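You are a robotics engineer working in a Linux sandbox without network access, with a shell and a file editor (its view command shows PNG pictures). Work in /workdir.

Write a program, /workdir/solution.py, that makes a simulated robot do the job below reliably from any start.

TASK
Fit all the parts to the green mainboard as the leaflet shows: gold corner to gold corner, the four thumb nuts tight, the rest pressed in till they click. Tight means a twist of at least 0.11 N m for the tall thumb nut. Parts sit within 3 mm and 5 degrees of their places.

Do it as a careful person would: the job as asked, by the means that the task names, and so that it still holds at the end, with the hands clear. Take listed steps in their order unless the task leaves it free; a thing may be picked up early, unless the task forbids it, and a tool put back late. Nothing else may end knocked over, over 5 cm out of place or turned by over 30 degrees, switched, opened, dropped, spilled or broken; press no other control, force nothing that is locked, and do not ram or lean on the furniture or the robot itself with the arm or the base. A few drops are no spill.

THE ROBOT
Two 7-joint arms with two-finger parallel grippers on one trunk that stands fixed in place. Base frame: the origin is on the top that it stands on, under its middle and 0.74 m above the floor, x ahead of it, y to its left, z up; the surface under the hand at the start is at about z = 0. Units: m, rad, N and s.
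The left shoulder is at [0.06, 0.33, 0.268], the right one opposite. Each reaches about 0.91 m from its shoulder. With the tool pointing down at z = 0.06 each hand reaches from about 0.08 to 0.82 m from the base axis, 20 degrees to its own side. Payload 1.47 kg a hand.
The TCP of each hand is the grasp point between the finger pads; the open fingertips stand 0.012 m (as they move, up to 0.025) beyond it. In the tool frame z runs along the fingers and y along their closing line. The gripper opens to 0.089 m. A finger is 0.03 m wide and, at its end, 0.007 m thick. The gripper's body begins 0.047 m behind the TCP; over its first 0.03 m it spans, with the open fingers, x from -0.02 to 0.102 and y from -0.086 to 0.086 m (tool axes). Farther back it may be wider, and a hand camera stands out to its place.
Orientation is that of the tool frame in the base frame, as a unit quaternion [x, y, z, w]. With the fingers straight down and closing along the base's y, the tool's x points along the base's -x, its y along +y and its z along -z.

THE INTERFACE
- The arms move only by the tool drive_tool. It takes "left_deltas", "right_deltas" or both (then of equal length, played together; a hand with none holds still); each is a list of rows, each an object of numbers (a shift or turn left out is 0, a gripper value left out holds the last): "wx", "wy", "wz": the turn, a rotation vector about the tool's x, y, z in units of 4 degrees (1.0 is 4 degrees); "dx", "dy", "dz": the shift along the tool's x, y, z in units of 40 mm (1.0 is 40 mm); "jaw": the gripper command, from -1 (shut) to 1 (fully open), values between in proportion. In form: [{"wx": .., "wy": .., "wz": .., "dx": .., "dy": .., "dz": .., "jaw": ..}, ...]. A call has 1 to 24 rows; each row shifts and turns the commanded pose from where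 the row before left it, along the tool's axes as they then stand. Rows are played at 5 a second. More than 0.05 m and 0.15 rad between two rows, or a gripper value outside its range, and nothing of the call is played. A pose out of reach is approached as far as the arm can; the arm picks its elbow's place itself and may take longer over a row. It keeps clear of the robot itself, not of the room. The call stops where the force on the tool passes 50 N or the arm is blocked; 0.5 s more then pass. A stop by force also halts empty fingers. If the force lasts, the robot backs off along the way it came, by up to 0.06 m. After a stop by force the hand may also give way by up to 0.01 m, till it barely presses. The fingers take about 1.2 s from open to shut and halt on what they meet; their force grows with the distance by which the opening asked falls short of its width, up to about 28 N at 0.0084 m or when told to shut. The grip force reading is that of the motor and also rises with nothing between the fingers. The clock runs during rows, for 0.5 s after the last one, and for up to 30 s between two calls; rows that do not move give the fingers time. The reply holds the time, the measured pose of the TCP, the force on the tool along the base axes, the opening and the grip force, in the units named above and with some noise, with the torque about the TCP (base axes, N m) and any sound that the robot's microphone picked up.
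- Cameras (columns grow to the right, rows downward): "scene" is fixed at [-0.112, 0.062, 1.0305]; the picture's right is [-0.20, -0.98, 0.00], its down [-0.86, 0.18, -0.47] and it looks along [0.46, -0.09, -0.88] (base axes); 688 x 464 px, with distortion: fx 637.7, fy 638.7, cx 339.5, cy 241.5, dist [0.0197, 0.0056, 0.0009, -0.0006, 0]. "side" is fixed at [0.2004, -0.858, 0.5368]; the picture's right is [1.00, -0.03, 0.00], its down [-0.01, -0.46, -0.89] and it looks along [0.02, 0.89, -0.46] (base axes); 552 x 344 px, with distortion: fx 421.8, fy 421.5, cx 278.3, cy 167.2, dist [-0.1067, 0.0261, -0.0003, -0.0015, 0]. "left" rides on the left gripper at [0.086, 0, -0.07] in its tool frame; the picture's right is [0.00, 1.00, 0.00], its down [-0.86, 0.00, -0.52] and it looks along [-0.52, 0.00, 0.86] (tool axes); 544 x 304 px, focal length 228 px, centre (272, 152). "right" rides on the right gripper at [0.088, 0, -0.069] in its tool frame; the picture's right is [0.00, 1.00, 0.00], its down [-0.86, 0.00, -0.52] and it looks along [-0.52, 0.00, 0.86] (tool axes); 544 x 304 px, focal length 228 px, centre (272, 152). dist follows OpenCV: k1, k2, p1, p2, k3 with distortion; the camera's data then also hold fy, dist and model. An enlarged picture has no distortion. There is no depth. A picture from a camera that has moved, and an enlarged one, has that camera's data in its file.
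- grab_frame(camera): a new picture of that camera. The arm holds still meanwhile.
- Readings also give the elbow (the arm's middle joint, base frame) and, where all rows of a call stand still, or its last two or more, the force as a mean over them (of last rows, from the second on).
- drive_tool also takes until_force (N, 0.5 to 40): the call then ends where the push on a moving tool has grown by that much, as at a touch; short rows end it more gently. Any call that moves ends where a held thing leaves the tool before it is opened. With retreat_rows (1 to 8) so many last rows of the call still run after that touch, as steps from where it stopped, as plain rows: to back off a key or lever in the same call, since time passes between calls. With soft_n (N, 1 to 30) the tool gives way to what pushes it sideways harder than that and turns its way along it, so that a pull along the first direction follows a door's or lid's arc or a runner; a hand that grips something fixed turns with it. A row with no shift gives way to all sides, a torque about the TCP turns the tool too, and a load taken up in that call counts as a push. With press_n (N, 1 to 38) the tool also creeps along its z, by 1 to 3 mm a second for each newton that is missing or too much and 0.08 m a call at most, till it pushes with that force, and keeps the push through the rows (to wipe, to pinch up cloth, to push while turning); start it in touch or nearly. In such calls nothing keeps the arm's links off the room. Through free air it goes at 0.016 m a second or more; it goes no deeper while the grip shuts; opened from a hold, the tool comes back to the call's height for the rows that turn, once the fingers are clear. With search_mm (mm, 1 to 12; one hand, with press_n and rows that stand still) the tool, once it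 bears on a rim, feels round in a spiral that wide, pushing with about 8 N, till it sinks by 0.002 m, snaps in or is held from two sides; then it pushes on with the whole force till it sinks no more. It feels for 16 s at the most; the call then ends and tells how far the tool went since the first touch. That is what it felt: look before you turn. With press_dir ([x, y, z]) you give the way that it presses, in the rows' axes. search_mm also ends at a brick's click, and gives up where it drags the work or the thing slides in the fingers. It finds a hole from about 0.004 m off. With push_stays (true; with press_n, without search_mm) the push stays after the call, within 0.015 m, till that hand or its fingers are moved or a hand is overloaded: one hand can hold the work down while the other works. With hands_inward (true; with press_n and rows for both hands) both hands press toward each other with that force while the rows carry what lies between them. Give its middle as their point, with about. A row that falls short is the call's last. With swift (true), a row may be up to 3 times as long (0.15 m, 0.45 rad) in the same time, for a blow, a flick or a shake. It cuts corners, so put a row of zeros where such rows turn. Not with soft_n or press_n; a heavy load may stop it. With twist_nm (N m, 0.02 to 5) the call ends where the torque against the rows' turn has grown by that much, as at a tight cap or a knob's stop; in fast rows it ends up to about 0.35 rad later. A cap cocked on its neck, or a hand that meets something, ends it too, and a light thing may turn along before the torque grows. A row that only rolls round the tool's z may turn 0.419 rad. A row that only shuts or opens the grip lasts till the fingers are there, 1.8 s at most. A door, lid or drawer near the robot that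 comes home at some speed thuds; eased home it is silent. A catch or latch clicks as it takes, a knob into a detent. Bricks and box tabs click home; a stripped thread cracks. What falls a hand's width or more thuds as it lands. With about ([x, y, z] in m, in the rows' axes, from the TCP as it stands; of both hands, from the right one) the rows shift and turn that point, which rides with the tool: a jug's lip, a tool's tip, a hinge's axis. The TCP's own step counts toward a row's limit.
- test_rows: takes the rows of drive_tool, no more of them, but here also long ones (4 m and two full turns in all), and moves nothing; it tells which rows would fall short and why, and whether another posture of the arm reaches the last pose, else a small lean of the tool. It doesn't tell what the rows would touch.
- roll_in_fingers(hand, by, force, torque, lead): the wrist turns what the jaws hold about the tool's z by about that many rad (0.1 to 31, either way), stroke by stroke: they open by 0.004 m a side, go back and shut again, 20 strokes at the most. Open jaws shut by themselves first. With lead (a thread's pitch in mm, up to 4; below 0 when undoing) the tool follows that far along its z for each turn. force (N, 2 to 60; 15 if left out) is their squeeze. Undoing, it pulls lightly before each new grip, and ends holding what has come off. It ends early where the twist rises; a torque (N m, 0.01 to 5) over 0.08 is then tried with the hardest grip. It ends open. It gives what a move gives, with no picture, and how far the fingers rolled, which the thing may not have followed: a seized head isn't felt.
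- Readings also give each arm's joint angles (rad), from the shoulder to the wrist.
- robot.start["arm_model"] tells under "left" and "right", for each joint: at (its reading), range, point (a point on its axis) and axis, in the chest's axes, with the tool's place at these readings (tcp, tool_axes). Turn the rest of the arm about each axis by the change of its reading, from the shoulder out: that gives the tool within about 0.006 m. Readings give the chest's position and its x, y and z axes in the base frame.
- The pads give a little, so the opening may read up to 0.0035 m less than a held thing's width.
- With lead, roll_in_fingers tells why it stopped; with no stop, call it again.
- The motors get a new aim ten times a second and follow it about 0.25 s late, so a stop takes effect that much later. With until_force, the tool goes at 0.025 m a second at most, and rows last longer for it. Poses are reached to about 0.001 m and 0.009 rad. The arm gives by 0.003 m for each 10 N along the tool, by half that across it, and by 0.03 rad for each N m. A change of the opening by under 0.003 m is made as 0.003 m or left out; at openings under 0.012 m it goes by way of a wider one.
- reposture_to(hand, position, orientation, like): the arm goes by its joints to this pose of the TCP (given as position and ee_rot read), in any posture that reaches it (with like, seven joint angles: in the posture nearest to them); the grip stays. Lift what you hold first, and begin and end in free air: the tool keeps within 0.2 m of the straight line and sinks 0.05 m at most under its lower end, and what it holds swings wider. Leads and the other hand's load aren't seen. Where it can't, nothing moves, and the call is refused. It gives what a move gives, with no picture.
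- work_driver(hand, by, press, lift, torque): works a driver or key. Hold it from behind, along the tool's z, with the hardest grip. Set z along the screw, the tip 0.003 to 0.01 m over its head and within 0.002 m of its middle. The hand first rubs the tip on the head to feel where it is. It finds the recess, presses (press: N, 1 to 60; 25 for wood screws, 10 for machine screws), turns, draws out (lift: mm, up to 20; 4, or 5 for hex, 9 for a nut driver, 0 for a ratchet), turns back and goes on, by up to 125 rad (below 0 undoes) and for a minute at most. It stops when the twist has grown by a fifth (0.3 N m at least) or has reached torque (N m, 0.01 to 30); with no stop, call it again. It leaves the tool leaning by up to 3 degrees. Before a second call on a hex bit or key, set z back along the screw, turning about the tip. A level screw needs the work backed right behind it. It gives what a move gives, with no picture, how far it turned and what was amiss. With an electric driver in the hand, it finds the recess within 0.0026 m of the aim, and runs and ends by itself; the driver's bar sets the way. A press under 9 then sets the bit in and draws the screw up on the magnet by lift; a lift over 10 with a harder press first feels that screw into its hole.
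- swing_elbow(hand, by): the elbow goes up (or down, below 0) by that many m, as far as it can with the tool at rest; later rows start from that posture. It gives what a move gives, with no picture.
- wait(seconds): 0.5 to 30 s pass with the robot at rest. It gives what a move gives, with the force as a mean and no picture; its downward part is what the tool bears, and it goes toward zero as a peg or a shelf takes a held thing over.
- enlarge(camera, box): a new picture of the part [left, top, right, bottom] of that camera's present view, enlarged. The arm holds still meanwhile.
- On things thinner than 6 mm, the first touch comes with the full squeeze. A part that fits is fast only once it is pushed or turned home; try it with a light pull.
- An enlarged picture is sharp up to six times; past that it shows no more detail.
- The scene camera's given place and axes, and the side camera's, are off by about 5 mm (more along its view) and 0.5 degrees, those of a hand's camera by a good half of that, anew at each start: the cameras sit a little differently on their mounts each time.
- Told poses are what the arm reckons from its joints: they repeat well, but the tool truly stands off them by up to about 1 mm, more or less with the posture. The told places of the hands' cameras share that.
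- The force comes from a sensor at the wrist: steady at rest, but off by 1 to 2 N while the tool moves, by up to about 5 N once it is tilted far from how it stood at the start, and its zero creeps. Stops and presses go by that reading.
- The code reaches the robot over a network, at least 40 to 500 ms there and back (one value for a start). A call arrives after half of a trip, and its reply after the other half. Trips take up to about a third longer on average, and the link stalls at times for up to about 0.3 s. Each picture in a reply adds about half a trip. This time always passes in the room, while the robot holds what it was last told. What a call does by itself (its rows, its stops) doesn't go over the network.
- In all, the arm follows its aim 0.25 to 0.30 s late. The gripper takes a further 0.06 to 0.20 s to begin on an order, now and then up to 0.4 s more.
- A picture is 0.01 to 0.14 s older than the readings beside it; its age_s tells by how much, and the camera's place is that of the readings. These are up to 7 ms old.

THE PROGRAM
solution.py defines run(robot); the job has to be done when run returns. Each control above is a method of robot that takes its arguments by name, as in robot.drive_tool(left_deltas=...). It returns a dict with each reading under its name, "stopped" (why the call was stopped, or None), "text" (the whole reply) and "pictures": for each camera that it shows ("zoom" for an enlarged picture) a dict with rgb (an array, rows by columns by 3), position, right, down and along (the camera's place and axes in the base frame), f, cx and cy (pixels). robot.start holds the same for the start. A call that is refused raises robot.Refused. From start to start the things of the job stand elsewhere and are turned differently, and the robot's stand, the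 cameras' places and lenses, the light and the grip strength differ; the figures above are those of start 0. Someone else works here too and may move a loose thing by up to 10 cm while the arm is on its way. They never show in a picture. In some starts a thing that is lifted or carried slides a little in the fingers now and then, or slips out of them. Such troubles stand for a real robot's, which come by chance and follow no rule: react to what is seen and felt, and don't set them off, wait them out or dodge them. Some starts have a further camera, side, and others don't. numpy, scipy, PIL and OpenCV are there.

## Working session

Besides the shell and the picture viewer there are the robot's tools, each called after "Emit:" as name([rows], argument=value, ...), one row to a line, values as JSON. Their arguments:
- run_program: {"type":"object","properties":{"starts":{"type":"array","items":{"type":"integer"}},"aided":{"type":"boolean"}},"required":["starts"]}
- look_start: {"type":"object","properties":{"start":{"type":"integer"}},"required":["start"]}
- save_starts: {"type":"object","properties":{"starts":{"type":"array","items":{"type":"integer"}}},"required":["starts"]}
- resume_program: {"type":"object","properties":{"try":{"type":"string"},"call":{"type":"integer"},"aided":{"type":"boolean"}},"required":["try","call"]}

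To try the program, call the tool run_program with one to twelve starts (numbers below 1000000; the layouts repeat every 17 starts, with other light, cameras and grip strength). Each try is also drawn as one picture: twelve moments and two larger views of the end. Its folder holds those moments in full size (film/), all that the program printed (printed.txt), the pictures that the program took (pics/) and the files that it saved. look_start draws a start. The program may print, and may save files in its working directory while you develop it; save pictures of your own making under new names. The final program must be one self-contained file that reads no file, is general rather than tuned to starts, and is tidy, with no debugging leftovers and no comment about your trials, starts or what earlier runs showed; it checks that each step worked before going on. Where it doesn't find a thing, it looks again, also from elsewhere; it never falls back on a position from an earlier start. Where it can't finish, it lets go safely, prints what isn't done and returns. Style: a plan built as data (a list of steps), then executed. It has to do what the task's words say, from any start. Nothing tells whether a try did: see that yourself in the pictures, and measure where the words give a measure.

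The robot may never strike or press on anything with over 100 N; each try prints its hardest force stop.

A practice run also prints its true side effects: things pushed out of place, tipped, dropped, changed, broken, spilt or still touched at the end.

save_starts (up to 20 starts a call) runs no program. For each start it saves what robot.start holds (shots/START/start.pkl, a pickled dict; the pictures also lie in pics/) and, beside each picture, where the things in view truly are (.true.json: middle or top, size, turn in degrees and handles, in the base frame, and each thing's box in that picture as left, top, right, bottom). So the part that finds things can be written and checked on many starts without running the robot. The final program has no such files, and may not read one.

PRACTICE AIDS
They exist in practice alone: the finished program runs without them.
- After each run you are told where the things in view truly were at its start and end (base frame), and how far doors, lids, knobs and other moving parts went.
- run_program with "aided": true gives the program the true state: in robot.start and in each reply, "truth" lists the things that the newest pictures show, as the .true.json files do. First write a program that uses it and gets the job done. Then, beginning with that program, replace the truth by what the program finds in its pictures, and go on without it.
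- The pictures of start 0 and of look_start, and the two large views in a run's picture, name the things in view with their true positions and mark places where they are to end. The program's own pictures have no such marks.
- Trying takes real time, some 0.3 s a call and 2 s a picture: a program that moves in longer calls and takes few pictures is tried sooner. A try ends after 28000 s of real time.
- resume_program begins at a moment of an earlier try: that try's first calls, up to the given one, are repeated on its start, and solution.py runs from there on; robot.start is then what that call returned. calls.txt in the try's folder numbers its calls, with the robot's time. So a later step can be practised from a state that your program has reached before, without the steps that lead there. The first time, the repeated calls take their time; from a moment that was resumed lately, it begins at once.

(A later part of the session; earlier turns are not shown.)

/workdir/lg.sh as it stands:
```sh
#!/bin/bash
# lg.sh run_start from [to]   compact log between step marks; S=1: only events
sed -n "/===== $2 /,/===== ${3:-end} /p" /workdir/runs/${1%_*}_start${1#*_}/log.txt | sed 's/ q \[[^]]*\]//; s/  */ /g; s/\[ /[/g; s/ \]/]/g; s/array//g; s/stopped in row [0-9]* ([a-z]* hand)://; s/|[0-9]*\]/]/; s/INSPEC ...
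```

```bash
cd /workdir; cat go.sh dev/main.py dev/devlog.py; cat lib.py; grep -n -E "LEAFLET|NEIGHBOURS|WALLS|KEEP_OUT|UNSEEN|TRUNK" src/40_models.py src/20_arm.py; cat runs/026_start117/pics/1142_zoom.json runs/026_start117/pics/1143_zoom.json 2>/dev/null | head -40; cat src/80_handling.py
```

```text
#!/bin/bash
# go.sh STEPS [RESUME file] [extra dev files]
cd /workdir; echo "TRIES=${TRIES:-3}; STEPS=$1; RESUME='${2:+/workdir/$2}'" > dev/opt.py; shift; shift; python build.py dev/opt.py dev/main.py "$@"
def dev_restore(robot,f):
    s,cams=pickle.load(open(f,'rb')); robot.start.setdefault('pictures',{})
    b=Bench(robot); BB[0]=b; b.cameras=cams; b.camera_error=s['camera_error']; b.traces=[(kind_of(t[0]),t[1]) for t in s['traces'] if isinstance(t,tuple)]
    b.furnish(s['board'],(LEAFLET,s['leaflet'][0]) if s['leaflet'] else (LEAFLET_ROOM,s['board']))
    b.parts=[Part(kind_of(k),T,None if i is None else PLAN[i],f) for (k,T,i),f in zip(s['parts'],s['fast'])]
    for h,d in zip(b.hands,s['hands']):
        h.__dict__.update(d); h.held=None if d['held'] is None else b.parts[d['held']]
    return b
def run(robot):
    global ATTEMPTS,GO_ON; ATTEMPTS=TRIES; GO_ON=True
    try:
        if RESUME: b=dev_restore(robot,RESUME)
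        else:
            b=Bench(robot); BB[0]=b
            persevere(b,lambda:get_bearings(b)); persevere(b,lambda:search(b,lambda:len(b.parts)==len(PLAN)))
        carry_out(b,[PLAN[i] for i in STEPS]); bad=[PLAN.index(s) for s in undone(b,[PLAN[i] for i in STEPS])]
        mark(b,'end')
        for hand in b.hands: persevere(b,lambda:hand.held and put_down(hand))
        for hand in b.hands: persevere(b,lambda:hand.stand_by())
        import resource
        print('failed',bad,'clock',b.reply['clock'],'cpu',round(time.process_time()),'MB',resource.getrusage(0).ru_maxrss//1024)
    except Exception:
        say(traceback.format_exc()); print(traceback.format_exc()[-600:])
import pickle,time,os,traceback
cv2.setNumThreads(1)
np.set_printoptions(precision=2,suppress=True,linewidth=220)
LOGS=[None]; BB=[None]; NN=[0]
def say(*a):
    if LOGS[0] is None: LOGS[0]=open(os.environ.get('LOGF','log.txt'),'w')
    c=BB[0].reply.get('clock',0) if BB[0] else 0
    print(f'[{c:.0f}|{time.process_time():.0f}]',*a,file=LOGS[0]); LOGS[0].flush()
def bf(T):
    B=BB[0].board if BB[0] and BB[0].board is not None else np.eye(4)
    M=inverse(B)@T; return f'{M[:3,3].round(1)} r{np.degrees(rotvec(M[:3,:3])).round(1)}'
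def log(hand,reply,aim):
    BB[0]=hand.bench; P=hand.pose
    extra=[l for l in reply['text'].split('\n') if l and not l.startswith(('clock','left_','right_','chest','left joints','right joints','stopped'))]
    st=(reply['stopped'] or '').replace('the force on the tool changed by as much as was asked','TOUCH').split(';')[0]
    B=hand.bench.board if hand.bench.board is not None else np.eye(4)
    say('   .',hand.side[0],apply(inverse(B),P[:3,3]).round(1),'e',(B[:3,:3].T@(P[:3,3]-aim[:3,3])).round(1),f'{angle_between(P,aim):.1f}','F',hand.reading('wrist_force'),f'w{hand.width:.1f}','q',hand.joints.round(1),st,'|'.join(extra))
def keep(tag,obj):
    NN[0]+=1; pickle.dump(obj,open(f'{NN[0]:03d}_{tag}.pkl','wb'))
DUMP=[True]
def dump(v,hand):
    b=BB[0]
    if b is None or not DUMP[0]: return
    v.n=NN[0]+1
    keep(hand.side if hand else 'scene',dict(jpg=cv2.imencode('.png',v.rgb,[cv2.IMWRITE_PNG_COMPRESSION,1])[1],T=v.T,f=v.f,c=v.c,screens=[(s.solids,T) for s,T in v.screens],state=state(b),truth=b.reply.get('truth')))
def state(b):
    return dict(board=b.board,leaflet=[T for s,T in b.fixtures if s is LEAFLET],parts=[(p.kind.name,p.pose,None if p.step is None else [s is p.step for s in PLAN].index(True)) for p in b.parts],
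        hands=[dict(bias=h.bias,camera_error=h.camera_error,aim=h.aim,hold=h.hold,span=h.span,held=b.parts.index(h.held) if h.held else None) for h in b.hands],camera_error=b.camera_error,
        fast=[p.fast for p in b.parts],traces=[(k.name,p) for k,p in b.traces],reply={k:v for k,v in b.reply.items() if k not in('pictures','truth','arm_model')})
def kind_of(k): return next(q for q in KINDS if q.name==k) if isinstance(k,str) else [COPPER_SINK,GRAPHICS,MEMORY,NETWORK,BLUE_SINK,KEY,BOOT,SECURITY,PROCESSOR,BEEPER,NARROW_SINK,NUT][k]
GO_ON=False; CALLS=[0]
def mark(b,tag):
    say('=====',tag,'clock',b.reply['clock'],'pic',NN[0],'call',CALLS[0])
    if DUMP[0]: pickle.dump((state(b),{k:{**c,'rgb':np.zeros_like(c['rgb'])[...,:1]} for k,c in b.cameras.items()}),open(f'state_{tag}.pk','wb'))
import glob,pickle,os,sys,time
os.environ.setdefault('OMP_NUM_THREADS','1'); os.environ.setdefault('OPENBLAS_NUM_THREADS','1')
os.environ.setdefault('LOGF','/workdir/v/log.txt')
_fs=sorted(glob.glob('/workdir/src/*.py'))
for _f in _fs[:2]+['/workdir/dev/devlog.py']+_fs[2:]: exec(compile(open(_f).read(),_f,'exec'))
cv2.setNumThreads(1)
from mont import mont
import geo,truth
DUMP[0]=False
WB=np.array([[0,1,0],[-1,0,0],[0,0,1.]])
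def boardof(st): return pose(WB,geo.off(st%17)*1000+[320,60,0])
def overlay(v,items,gamma=0.75,r=10):
    im=np.ascontiguousarray((255*(v.rgb[:,:,::-1]/255)**gamma).astype(np.uint8))
    for it in items:
        sh,T=it[:2]; col=it[2] if len(it)>2 else (0,0,255)
        pp,t,w=sh.outline(apply(inverse(T),v.eye),it[3] if len(it)>3 else 500)
        for p in v.project(apply(T,pp)):
            if np.abs(p).max()<2000: cv2.circle(im,(int(p[0]*16),int(p[1]*16)),r,col,-1,cv2.LINE_AA,4)
    return im
def crop(v,P,size,out=150):
    s=v.scale(P); k=out/(size*s); c=v.project(P)
    M=np.array([[k,0,out/2-k*c[0]],[0,k,out/2-k*c[1]]]); rgb=cv2.warpAffine(cv2.GaussianBlur(v.rgb,(0,0),max(.3/k,.1)),M,(out,out),flags=cv2.INTER_CUBIC)
    cc=M@np.r_[v.c,1]; return View(rgb,v.T,v.f*k,*cc)
def label(im,t,y=11): cv2.putText(im,t,(1,y),0,.4,(0,255,255)); return im
def ldv(f):
    d=pickle.load(open(f,'rb')); v=View(d['rgb'] if 'rgb' in d else cv2.imdecode(d['jpg'],1),d['T'],d['f'],*d['c']); v.d=d; v.name=os.path.basename(f)[:-4]
    if 'screens' in d: v.screens=[(Shape(s),T) for s,T in d['screens']]
    else: v.screens=[(fingers(w) if d['tool'] is not None and distance(P,d['tool'])<1 else gripper(w),P) for w,P in d['hands']]
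    return v
def data(st,pat,run='01[12]'): return [ldv(f) for f in sorted(glob.glob(f'/workdir/runs/{run}_start{st}/*_{pat}.pkl'))]
def pic(d,n): return ldv(glob.glob(f'{d}/{n:03d}_*.pkl')[0])
def tiles_of(st):
    hs,B,C=pickle.load(open('/workdir/cal.pkl','rb'))[st]; vs=data(st,'whole')+data(st,'tile')
    for v in vs: v.T=C@v.T
    return B,vs
def restore(s,robot=None):
    class R: start={**s['reply'],'pictures':None}
    b=Bench(robot or R); BB[0]=b; b.camera_error=s['camera_error']
    b.furnish(s['board'],(LEAFLET,s['leaflet'][0]) if s['leaflet'] else (LEAFLET_ROOM,s['board']))
    b.parts=[Part(kind_of(k),T,None if i is None else PLAN[i]) for k,T,i in s['parts']]
    for h,d in zip(b.hands,s['hands']):
        h.__dict__.update(d); h.held=None if d['held'] is None else b.parts[d['held']]
    return b
TN={'processor':'new processor','memory stick':'red memory stick','thumb nut':'tall thumb nut'}
src/40_models.py:63:NEIGHBOURS = Shape(
src/40_models.py:67:WALLS = Shape([box(-900, -630, -1000, 700, 0, 1200), box(-900, 1500, 425, 700, 0, 1200)])
src/40_models.py:69:LEAFLET = Shape([box(-210, 210, 0, 3, 0, 297, "white")], step=12)
src/40_models.py:70:LEAFLET_RIM = Shape([box(-218, 218, -3, 6, -6, 305)])
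src/40_models.py:71:LEAFLET_LEAN = turn(X, -29)
src/40_models.py:74:LEAFLET_ROOM = Shape([box(-320, 330, y, 420, 0, top) for y, top in ((135, 90), (185, 180), (235, 270))])
src/40_models.py:76:UNSEEN = Shape([box(x, 1000, y, 1000, 0, top) for x, y, top in (
src/20_arm.py:28:TRUNK = Shape(
src/20_arm.py:34:KEEP_OUT = Shape([rod(0, 0, 144, 0, 110), box(-160, 20, -22, 22, 118, 700)]
{"position": [0.3808, 0.5327, 0.2772], "right": [0.9025, 0.4307, 0.0015], "down": [0.3317, -0.6972, 0.6355], "along": [0.2748, -0.573, -0.7721], "f": 466.9, "cx": 276.1, "cy": 276.1, "age_s": 0.119}# ---------------------------------------------------------------------------
# Picking parts up, handing them over and putting them down
# ---------------------------------------------------------------------------

def frame_size(kind):
    return max(85.0, 1.5 * kind.shape.radius + 30)


def clarity(shape, T, views, others):
    """How well the pictures bear out what they show of a shape, which the fingers may half hide."""
    edges, colours, seen = judge(shape, T, views, others)
    return edges * np.sqrt(colours) * min(1.0, seen / 0.25)


def confirm(hand, part):
    """Take a last look at the part before reaching for it."""
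    shape, others = part.kind.shape, hand.bench.things([part])
    view = photograph(hand.bench, hand, part.centre, frame_size(part.kind))
    T = fit(shape, part.pose, [view], (0.8, 0.8, 0.3, 1, 1, 1), (1.5, 1.0, 0.6, 0.4), others)
    change = apply(T, shape.centre) - part.centre
    say('CONFIRM', f'{clarity(shape, T, [view], others):.2f}', np.array(judge(shape, T, [view], others)), change)  # DEV
    if judge(shape, T, [view], others)[2] > 0.25:
        if clarity(shape, T, [view], others) < (FAIR if part.kind.twins else PLAUSIBLE) or length(change) > 3:
            hand.bench.lose(part)
            raise Setback(f"the {part.kind.name} is no longer as it was seen")
        part.pose = shift(*change[:2]) @ part.pose


def close_on(hand, part, grasp):
    """Slide the open fingers round the part and take it.

    If it is only to be moved, any firm hold will do. If it has been missed before, so will
    a hold from where a touch has stopped the fingers just short.
    """
    T, least, casual = part.pose @ grasp.G, grasp.approach.least, len(grasp.sites) == 1
    there = hand.advance(T)
    if not there and part.misses and part is not hand.other.held and distance(hand.pose, T) < 10:
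        hand.slide(hand.pose @ shift(z=-0.5))
        there = True
    if there:
        hand.set_opening(0)
        if (0.6 * least if casual else least - 3.5) < hand.width < grasp.span + 2.5 + 5 * casual:
            x, _, z = (inverse(hand.pose) @ T)[:3, 3]
            hand.held, hand.hold, hand.setbacks = part, shift(x, 0, z) @ inverse(grasp.G), 0
            hand.span = hand.width if casual else grasp.span
            return
    part.misses += part is not hand.other.held
    hand.let_go(grasp.openings[0])
    raise Setback(f"the fingers did not get round the {part.kind.name}")


def pick_up(grasp):
    hand, site = grasp.hand, grasp.sites[0]
    part, hover = site.parts[0], site.T @ grasp.G @ shift(z=-STANDOFF)
    hand.set_opening(grasp.openings[0])
    hand.enter(hover, grasp.joints[0], -hover[:3, 2])
    hand.advance(hover)
    confirm(hand, part)
    close_on(hand, part, grasp)
    hand.slide(shift(z=14) @ hand.aim, step=3.0, rest=0)
    open_above = all(gap(shape, shift(z=z) @ T, site.fixed) > 0.5 for z in (15, 35, 55)
                     for shape, T in ((gripper(grasp.span), hand.pose), (part.kind.body, part.pose)))
    hand.withdraw(30, Z if open_above else None)


def spun(part, T, views, others):
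    """The pose T of a round part, spun as a picture from below shows its plug, or else as it was."""
    below = [view for view in views if unit(apply(inverse(T), view.eye))[2] < -0.4]
    model = part.pose
    if part.kind is BEEPER and below:
        model = max((fit(BEEPER_PLUG, P, below, (0.6, 0.6, 0.6, 1, 1, 8), (1.0, 0.6, 0.4, 0.3), others, P)
                     for P in (T @ turn(Z, angle) for angle in range(-90, 90, 12))),
                    key=lambda P: clarity(BEEPER_PLUG, P, below, others))
    R = T[:3, :3].T @ model[:3, :3]
    return T @ turn(Z, np.degrees(np.arctan2(R[1, 0] - R[0, 1], R[0, 0] + R[1, 1])))


def inspect(hand, views, thorough):
    """Tell from the pictures how the hand holds its part."""
    part, others, rng = hand.held, hand.bench.things([hand.held]), hand.bench.rng
    shape, pivot = part.kind.shape, hand.pose @ shift(z=tip(hand.span) - 6)
    play, clear = (2.2, 0.8, 2.2, 2, 6, 3), partial(clarity, shape, views=views, others=others)
    T = fit(shape, part.pose, views, play, (2.0, 1.3, 0.8, 0.5), others, pivot)
    first = clear(T)  # DEV
    if thorough or clear(T) < SURE:
        T = polish(shape, T, views, others, rng, play, pivot=pivot)[1]
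    if clear(T) < SURE:
        T = polish(shape, T, views, others, rng, (6, 0.8, 6, 2, 18, 8), 40, pivot)[1]
    if thorough:
        twins = [polish(shape, fit(shape, T @ twin, views, play, others=others, pivot=pivot), views,
                        others, rng, play, pivot=pivot)[1] for twin in part.kind.twins]
        if twins: say('TWINS', f'{clear(T):.2f}', np.array([clear(P) for P in twins]))  # DEV
        T = max([T] + twins, key=lambda P: clear(P) + 0.06 * (P is T))
    T = fit(shape, T, views, play, (0.6, 0.4, 0.35), others, pivot, 400)
    if part.kind in (NUT, BEEPER):
        T = spun(part, T, views, others)
    say('INSPECT', f'{first:.2f} {clear(T):.2f}', [np.array(judge(shape, T, [v], others)) for v in views], 'moved', apply(inverse(pivot) @ T @ inverse(part.pose), pivot[:3, 3]), np.degrees(pivot[:3, :3].T @ rotvec(T[:3, :3] @ part.pose[:3, :3].T)), bf(T), NN[0])  # DEV
    if clear(T) < PLAUSIBLE:
        raise Setback(f"the {part.kind.name} cannot be made out in the fingers")
    part.pose, hand.hold = T, inverse(hand.pose) @ T


def both_views(bench, part):
    return [photograph(bench, hand, part.centre, frame_size(part.kind)) for hand in bench.hands]


def meeting(giver, G):
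    """Where to hold the part for the other hand to come to G: its pose M, and both arms' postures."""
    bench, taker, own = giver.bench, giver.other, inverse(giver.hold)
    across = unit(own[:3, 2] - G[:3, 2]) * (1 if giver.side == "left" else -1)
    level = Rotation.align_vectors([-Y], [across])[0].as_matrix()
    tool = taker.tool_balls

    def meeting_at(x, y, z, yaw, roll):
        R = rotation(Z, yaw) @ rotation(Y, roll) @ level
        M = pose(R, (x, y, z)) @ shift(*-giver.held.kind.body.centre)
        over_board = TRAY.distance(apply(inverse(bench.board), (x, y, 20))) < 30
        cost = (sum((lean(M @ P) / 70) ** 2 for P in (own, G)) + abs(yaw) / 150 + abs(y) / 500
                + z / 300 + 0.8 * over_board + 0.3 * bench.rng.random())
        yield cost
        first = giver.posture(M @ own, partner=taker.shoulder, room=CLEARANCE)
        yield cost + first[1] / 2 if first else np.inf
        T, partner = M @ G, giver.balls(first[0])
        second = taker.posture(T, None, tool, giver.balls(first[0], NO_TOOL), CLEARANCE)
        gate = second and taker.gate(T @ shift(z=-STANDOFF), second[0], -T[:3, 2], tool, partner)
        cost += (first[1] + second[1]) / 2 if gate else np.inf
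        for effort, extra in ((0, 0.0), (30, 0.5)):
            yield cost + extra
            if giver.route(first[0], effort, taker.shoulder) and taker.route(gate[1], effort, partner):
                yield SimpleNamespace(cost=cost + extra, M=M, giver=first[0], taker=second[0])

    best = choose(itertools.starmap(meeting_at, itertools.product(
        (260, 360), (-220, -110, 0, 110, 220), (150, 230), (-30, 0, 30), range(0, 360, 30))), 7.0)
    if best is None:
        raise Setback("the hands cannot meet")
    say('MEET', f'{best.cost:.1f}', bf(best.M))  # DEV
    return best


def present(giver, G, opening):
    """Hold the part out, and have the other hand look at it from short of the pose G."""
    taker, part = giver.other, giver.held
    with suppress(Setback):
        taker.stand_by()
    taker.set_opening(opening)
    place = meeting(giver, G)
    giver.enter(place.M @ inverse(giver.hold), place.giver, Z)
    hover = part.pose @ G @ shift(z=-STANDOFF)
    taker.enter(hover, place.taker, -hover[:3, 2])
    inspect(giver, both_views(giver.bench, part), True)


def show_plug(hand):
    """Let the other hand's camera see from below which way the held part's plug runs."""
    x = unit(hand.hold[0, :3] * [1, 1, 0])
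    present(hand, pose(np.stack([x, np.cross(Z, x), Z], 1), -25 * Z), 60.0)
    hand.other.stand_by()


def hand_over(giver, step, grasp):
    """Pass the part to the other hand."""
    bench, taker, part = giver.bench, giver.other, giver.held
    present(giver, grasp.G, grasp.openings[0])
    grasp = choose([grasping(taker, grasp.approach, seating_costs(grasp.approach, step),
                             [Sharing(inverse(giver.hold), giver.span), grasp.sites[1]])])
    if grasp is None:
        raise Setback(f"the {part.kind.name} has shifted in the fingers")
    taker.adjust(part.pose @ grasp.G @ shift(z=-35))
    inspect(giver, both_views(bench, part), False)
    close_on(taker, part, grasp)
    giver.let_go(opening_for(giver.span, 5))
    giver.stand_by()


def put_down(hand):
    """Lay the part down on a free and level patch of the bench, if possible within both hands' reach."""
    bench, part = hand.bench, hand.held
    body, things = part.kind.body, bench.obstacles([part])
    upright = hand.pose if lean(hand.pose) < 55 else turn(X, 180)
    disc = lattice(*[np.linspace(-1, 1, 9)] * 2) * (body.radius + 40)

    def laying(spot, level, yaw, cost):
        yield cost
        T = pose(rotation(Z, yaw) @ upright[:3, :3])
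        points = np.vstack([apply(T @ hand.hold, body.wire), apply(T, fingers(hand.span).wire)])
        T[:3, 3] = spot - np.r_[apply(T @ hand.hold, body.centre)[:2], points[:, 2].min() - level - 1]
        above = shift(z=5) @ T
        room = min(gap(body, above @ hand.hold, things, 5.0),
                   gap(gripper(hand.span + 16), above, things, 5.0))
        yield cost + 5 - room if room > 2 else np.inf
        found = hand.posture(shift(z=30) @ T, partner=hand.other.shoulder)
        cost += 5 - room + found[1] if found else np.inf
        yield cost
        second = hand.other.posture(shift(z=30) @ T @ turn(Z, 90), None, NO_TOOL, hand.shoulder)
        yield SimpleNamespace(cost=cost + (second[1] if second else 2), T=T, joints=found[0])

    options = []
    for spot in apply(bench.board, lattice(np.arange(-280, 456, 35), np.arange(-230, 111, 34), [0])):
        level, points = bench.level(spot), spot + np.c_[disc, 0 * disc[:, 0]]
        if spot[0] > 150 and level < 20:
            blocked = nearness(points + (level + 6) * Z, things, 5.0) < 5
            edge = MAT.distance(apply(inverse(bench.board), points + 5 * Z)) * (level > 0) > 0
            weight = 1 / (length(disc) + 15) ** 2
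            cost = (10 * weight @ (blocked | edge) / weight.sum() + abs(spot[1]) / 400
                    + part.moves * bench.rng.random())
            options += [laying(spot, level, yaw, cost + abs(yaw) / 400) for yaw in range(-135, 181, 45)]
    best = choose(options)
    if best is None:
        raise Setback(f"no place to put the {part.kind.name} down")
    say('LAY', f'{best.cost:.1f}', bf(best.T))  # DEV
    hand.enter(shift(z=30) @ best.T, best.joints, Z)
    hand.advance(shift(z=12) @ best.T)
    hand.advance(shift(z=-8) @ best.T, step=2.0, until_force=3.0)
    part.moves += 1
    hand.let_go(opening_for(hand.span, 8))


def fetch(bench, step):
    """Find a part for the step and pick it up; one that has got onto the board comes first."""
    if bench.traces or not bench.loose(step.kind):
        search(bench, lambda: bench.missing(step.kind) == 0)
    parts = sorted(bench.loose(step.kind), key=lambda p: distance(p.pose, seats(bench, step)[0]))
    if not parts:
        raise Setback(f"the {step.kind.name} is not to be found")
    parts = [p for p in parts if bench.level(p.centre) == PCB_TOP][:1] or parts
    grasp = len(parts) > 1 and plan_pick(bench, parts, step)
    part = grasp.sites[0].parts[0] if grasp else parts[bench.rng.integers(len(parts))]
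    hand = grasp.hand if grasp else nearer_hand(bench, part.centre)
    hand.other.stand_by()
    examine(hand, part)
    if in_socket(bench, part, step) and not part.astray:
        part.step = step
        return
    grasp = plan_pick(bench, [part], step)
    if grasp is None:
        part.misses += 1
        raise Setback(f"the fingers cannot get at the {part.kind.name}")
    say('PICK', grasp.hand.side, f'c{grasp.cost:.1f}', [type(s).__name__ for s in grasp.sites], f'tilt {lean(part.pose @ grasp.G):.0f}/{lean(grasp.G):.0f}', grasp.span, grasp.openings, apply(grasp.G, [0, 0, tip(grasp.span)]))  # DEV
    pick_up(grasp)
    if grasp.approach.askew:
        put_down(grasp.hand)
        raise Setback(f"the {part.kind.name} had to be moved to a place with more room")
```

```bash
cd /workdir; ls runs/025_start100/*.pk | tr '\n' ' '; S=1 W=170 ./lg.sh 025_100 17 | head -40; sed -n 40,85p src/40_models.py; grep -n "NETWORK" -A8 src/40_models.py | head -40; grep -n "def choose" -B22 -A18 src/*.py | cut -d- -f3- | head -80
```

```text
runs/025_start100/state_0.pk runs/025_start100/state_1.pk runs/025_start100/state_10.pk runs/025_start100/state_11.pk runs/025_start100/state_12.pk runs/025_start100/state_13.pk runs/025_start100/state_14.pk runs/025_start100/state_15.pk runs/025_start100/state_16.pk runs/025_start100/state_17.pk runs/025_start100/state_2.pk runs/025_start100/state_3.pk runs/025_start100/state_4.pk runs/025_start100/state_5.pk runs/025_start100/state_6.pk runs/025_start100/state_7.pk runs/025_start100/state_8.pk runs/025_start100/state_9.pk [2399] ===== 17 clock 2399.0 pic 254 call 938
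[2414] PIN network card -> 0.64 [-276 99.4 15.3] r[32.3 -109 -108.5]
[2420] PIN network card -> 0.64 [-276 99.4 15.2] r[32.4 -109 -108.5]
[2420] PICK left c6.4 ['Site', 'Sharing'] tilt 0/90 43.9 [55.9, 53.9] [-40.4 -4 29.45]
[2426] CONFIRM 0.79 [0.8 0.98 0.96] [0.36 0.31 0.21]
[2436] TAKE c1.1 tilt 0 10.0 [4.8 0 35.8]
[2437] MEET 2.8 [202.4 27.3 205.4] r[35.2 35.1 84.8]
[2449] INSP 0.71 0.71 [0.11 -0.28 -0.11] [0.19 0.19 -0.16] [201.6 27.6 205.3] r[35.4 35.6 85] 261
[2452] INSP 0.67 0.67 [-0.04 -0.14 0.11] [0.35 -0.05 0.07] [201.5 27.6 205.3] r[35.7 35.8 84.8] 263
[2474] INSP 0.67 0.68 [0.78 0.32 -1.83] [0.36 -0.26 -0.08] [74.8 63.9 73.3] r[-0.2 -0.4 0.1] 265
[2479] INSP 0.69 0.69 [0.38 0.67 -0.05] [-0.06 0.08 0.23] [74.6 64.9 40.4] r[-0.2 0.2 -0] 267
[2490]  r [81.3 62.6 90.9] F [-1.1 0.9 0.6] w9.9  TOUCH 
[2490] DOWN [0.54 2.15 0.26] [75.2 63.5 32.1] r[-0.1 0.1 -0.2] 6.399999999999999
[2493]  r [81 62.5 89.6] F [-0.5 1.5 0.3] w9.9  TOUCH heard: snap
[2493] PUSHED True [0.6 0.85 0.21]
[2497] CHECK network card 0.72 [75 63.8 31.5] r[-0.2 0.1 0] [0.25 1.51 0.22] True 269
    + [block(*at, 7.6, 139.8, PCB_TOP, 34.9, "black") for at in MEMORY_SLOTS] + cpu_guides()
    + [rod(*at, d, z0, z1, "metal") for at in STUDS
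       for d, z0, z1 in ((8, PCB_TOP, 39.75), (5, 39.75, 53.35))]
    + [block(85.1, y, 8.3, 8.3, PCB_TOP, 34.8, "black") for y in range(-78, 0, 12)]
    + [rod(95.9, y, 6, PCB_TOP, 35.6, "metal") for y in range(-78, 0, 12)], step=4)

COMPONENTS = Shape(BOARD.solids[1:])

# The mat that carries the board, with its tray and the parts' holders.
MAT = Shape([box(-316, 324, -125, 125, 0, 10)])
TRAY = Shape([box(-129.5, 132.5, -120, 120, 10, 26)])
PEDESTAL = Shape([block(-289.9, -79.7, 22, 22, 10, 22)])
HOLDERS = Shape(
    [block(1.5 + 135 * i, 108 * j, 7, 36, 10, 24) for i, j in CORNERS]
    + [block(1.5 + 119 * i, 123.5 * j, 26, 5, 10, 24) for i, j in CORNERS]
    + [block(x, y, wide, deep, 10, top) for x, y, wide, deep, top in (
        (172.3, 85.4, 29, 16, 18.6), (217.3, 85.4, 26, 17, 18.8), (260.4, 85.4, 24.5, 17.2, 21.6),
        (302.1, 85.4, 23, 15.8, 18.3), (-243.4, 50, 104, 21, 19), (-233.4, 95.9, 54, 21, 19),
        (196, -24.7, 49, 9, 17), (196, -84.1, 49, 9, 17))]
    + [block(-163 - 28 * k, -48, 12.5, 140, 10, 17.7) for k in range(4)]
    + [rod(x, y, 4.6, 10, 19.7) for x in (263.6, 307.6) for y in (-34.4, -84.4)])

# The room that the things beside the mat take up: a box of rags, a glove and another job.
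NEIGHBOURS = Shape(
    [box(342, 540, 3, 272, 0, 97), box(365, 515, 30, 245, 0, 140), box(-500, -338, -90, 70, 0, 45),
     box(540, 1200, 20, 350, 0, 400), box(520, 1200, -300, 20, 0, 130)])

WALLS = Shape([box(-900, -630, -1000, 700, 0, 1200), box(-900, 1500, 425, 700, 0, 1200)])

LEAFLET = Shape([box(-210, 210, 0, 3, 0, 297, "white")], step=12)
LEAFLET_RIM = Shape([box(-218, 218, -3, 6, -6, 305)])
LEAFLET_LEAN = turn(X, -29)

# The room that is kept clear of as long as the leaflet, the parts or the bench are not yet seen.
LEAFLET_ROOM = Shape([box(-320, 330, y, 420, 0, top) for y, top in ((135, 90), (185, 180), (235, 270))])
PARTS_ROOM = Shape([box(-400, 400, -200, 200, 0, 60)])
UNSEEN = Shape([box(x, 1000, y, 1000, 0, top) for x, y, top in (
    (140, -900, 150), (460, -900, 300), (690, -900, 1200), (-900, 580, 1200))])


@dataclass(eq=False)
class Kind:
    """A kind of part.

    Each grip is a solid and the axis along which the jaws span it. Each rest is a direction
    of the part that can point up as it lies. Mouth is the height at which it meets its socket.
205:NETWORK = Kind(
206-    "network card", "green",
207-    [block(0, 0, 34.6, 1.6, 0, 7.5), box(-34, 48, -0.8, 0.8, 7.5, 51.4, "green"),
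208-     box(-23.9, 8, -4.9, 4.9, 15.9, 49.2, "metal"), box(48, 49, -2.9, 15, 7.5, 59.5, "metal"),
209-     box(49, 58, -2.9, 15, 58.5, 59.5, "metal")]
210-    + [box(12, 22.8, -3.6, 3.6, z, z + 13, "black") for z in (16.5, 34)]
211-    + [box(27, 48, -5, 5, z, z + 16, "metal") for z in (13.8, 32.6)],
212-    [(box(-24, 8, -5, 5, 16, 49), 1), (box(-13, 13, -0.8, 0.8, 0, 51.4), 2),
213-     (box(-34, -18, -0.8, 0.8, 7.5, 51.4), 2)], [Z, Y, -Y], 36.4, symmetry=1, mass=0.04)
--
217:KINDS = [COPPER_SINK, GRAPHICS, MEMORY, NETWORK, BLUE_SINK, KEY, BOOT, SECURITY, NARROW_SINK, PROCESSOR,
218-         NUT, BEEPER]
219-
220-
221-@dataclass(frozen=True)
222-class Step:
223-    """Fit one part of this kind at this seat on the board, as this picture of the leaflet shows.
224-
225-    It is only laid in, pushed till it clicks, laid in and then pressed, or screwed down.
--
245:    Step(8, NETWORK, (75, 64, 30), "click"),
246-]


def best_first(options):
    """Pursue the options, always the cheapest so far.

    An option yields ever higher bounds on its cost, and at last a result that has a cost.
    So does this.
    """
    heap = [(0.0, n, option) for n, option in enumerate(options)]
    while heap:
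        cost, n, option = heapq.heappop(heap)
        if hasattr(option, "cost"):
            yield option
            return
        yield cost
        outcome = next(option, np.inf)
        if hasattr(outcome, "cost"):
            heapq.heappush(heap, (outcome.cost, n, outcome))
        elif outcome < np.inf:
            heapq.heappush(heap, (max(cost, outcome), n, option))


src/10_geometry.py:337:def choose(options, limit=16.0):
    """The cheapest result that the options lead to, or None."""
    for outcome in best_first(options):
        if hasattr(outcome, "cost"):
            return outcome
        if outcome > limit:
            break
    return None
```

```bash
cd /workdir; for s in 110 111 112 113 114 115 116 117 118 119; do echo -n "$s: "; head -22 runs/026_start$s/calls.txt | awk '{printf "%s ", substr($4,1,3)}'; echo; done; ls runs/026_start117/pics | sort -n | head -24 | tr '\n' ' '; sed -n 1,200p src/60_looking.py
```

```text
110: dri dri rep rep enl rep enl rep enl rep enl rep enl rep enl rep rep enl rep enl rep enl 
111: dri dri rep rep enl rep enl rep enl rep enl rep enl rep enl rep rep enl rep enl rep enl 
112: dri dri rep rep enl rep enl rep enl rep enl rep enl rep enl rep rep enl rep enl rep enl 
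113: dri dri rep rep enl rep enl rep enl rep enl rep enl rep enl rep rep rep rep enl rep enl 
114: dri dri rep rep enl rep enl rep enl rep enl rep enl rep enl rep rep enl rep enl rep enl 
115: dri dri rep rep enl rep enl rep enl rep enl rep enl rep enl rep rep rep rep enl rep enl 
116: dri dri rep rep enl rep enl rep enl rep enl rep enl rep enl rep rep enl rep enl rep enl 
117: dri dri rep rep enl rep rep rep rep enl rep enl rep rep rep enl rep rep rep rep enl rep 
118: dri dri rep rep enl rep enl rep enl rep enl rep enl rep enl rep rep enl rep enl rep enl 
119: dri dri rep rep enl rep enl rep enl rep enl rep enl rep enl rep rep enl rep enl rep enl 
000_left.json 000_left.png 000_right.json 000_right.png 000_scene.json 000_scene.png 000_side.json 000_side.png 006_zoom.json 006_zoom.png 013_zoom.json 013_zoom.png 015_zoom.json 015_zoom.png 021_zoom.json 021_zoom.png 027_zoom.json 027_zoom.png 030_zoom.json 030_zoom.png 032_zoom.json 032_zoom.png 035_zoom.json 035_zoom.png # ---------------------------------------------------------------------------
# Taking pictures
# ---------------------------------------------------------------------------

def camera_view(picture, error=np.eye(4), bias=(0, 0, 0)):
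    R = Rotation.from_matrix(np.stack([picture[k] for k in ("right", "down", "along")], 1))
    T = pose(R.as_matrix(), 1000 * np.array(picture["position"]) + bias)
    return View(picture["rgb"], T @ error, picture["f"], picture["cx"], picture["cy"])


def photograph(bench, hand, point=None, size=None):
    """An enlarged picture that is size high at the point, by a hand's camera or from above."""
    name = hand.side if hand else "scene"
    error, bias = (hand.camera_error, hand.bias) if hand else (bench.camera_error, np.zeros(3))
    whole = camera_view(bench.cameras[name], error)
    if hand:
        whole.T = hand.pose @ LENS @ error
    corner, extent = np.zeros(2), whole.size.astype(float)
    if point is not None:
        extent *= np.clip(size * whole.scale(point) / extent[1], 1 / 6, 1)
        corner = np.clip(whole.project(point) - extent / 2, 0, whole.size - extent)
    bounds = np.floor(10 * np.r_[corner, corner + extent]) / 10
    reply = bench.call("enlarge", camera=name, box=bounds.tolist())
    view = camera_view(reply["pictures"]["zoom"], error, bias)
    for h in bench.hands:
        view.screens += [(fingers(h.width), h.pose)] if h is hand else h.screens()
    dump(view, hand)  # DEV
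    return view


def find_view(hand, target, size, earlier=(), slant=25, but=(), reach=175.0, partner=None):
    """Move the hand's camera to where it sees the target points best.

    The line of sight is to lean by about slant degrees and to differ from the earlier views'.
    """
    bench, point = hand.bench, target.mean(0)
    things = bench.things(but) + hand.other.screens()
    tool = np.vstack([gripper(FULL_OPENING).balls, fingers(0).balls])

    def viewing(azimuth, lean, stretch):
        far = max(reach, 1.6 * size) * stretch
        off_axis = 34 - np.degrees(np.arctan(size / 2 / far))
        sight = rotation(Y, -off_axis) @ Z
        R = rotation(Z, azimuth) @ rotation(Y, lean - off_axis) @ rotation(X, 180)
        T = pose(R, point - R @ (LENS[:3, 3] + far * sight))
        overlap = max([R @ sight @ unit(point - E[:3, 3]) for E in earlier], default=0)
        cost = abs(lean - slant) / 25 + max(55 - np.degrees(np.arccos(overlap)), 0) / 9 + stretch
        yield cost
        found = hand.posture(T, tool=tool, partner=partner, room=CLEARANCE)
        if found:
            eye = apply(T, LENS[:3, 3])
            cost += found[1] + 7 * hidden(target + 2 * unit(eye - target), eye, things).mean()
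            for effort, extra in ((0, 0.0), (40, 1.0)):
                yield cost + extra
                route = hand.route(found[0], effort)
                if route:
                    yield SimpleNamespace(cost=cost + extra, T=T, route=route)

    best = choose((viewing(azimuth + bench.rng.uniform(-5, 5), lean, stretch)
                   for azimuth in range(0, 360, 30) for lean in (12, 25, 40, 55, 70)
                   for stretch in (1, 1.45)), 25)
    if best is None:
        raise Setback(f"the {hand.side} camera cannot get a view")
    say('VIEW', hand.side, f'{best.cost:.1f}', len(best.route))  # DEV
    hand.travel(best.T, best.route)


def look(hand, target, size, earlier=(), slant=25, but=()):
    find_view(hand, target, size, [view.T for view in earlier], slant, but)
    return photograph(hand.bench, hand, target.mean(0), size)
```

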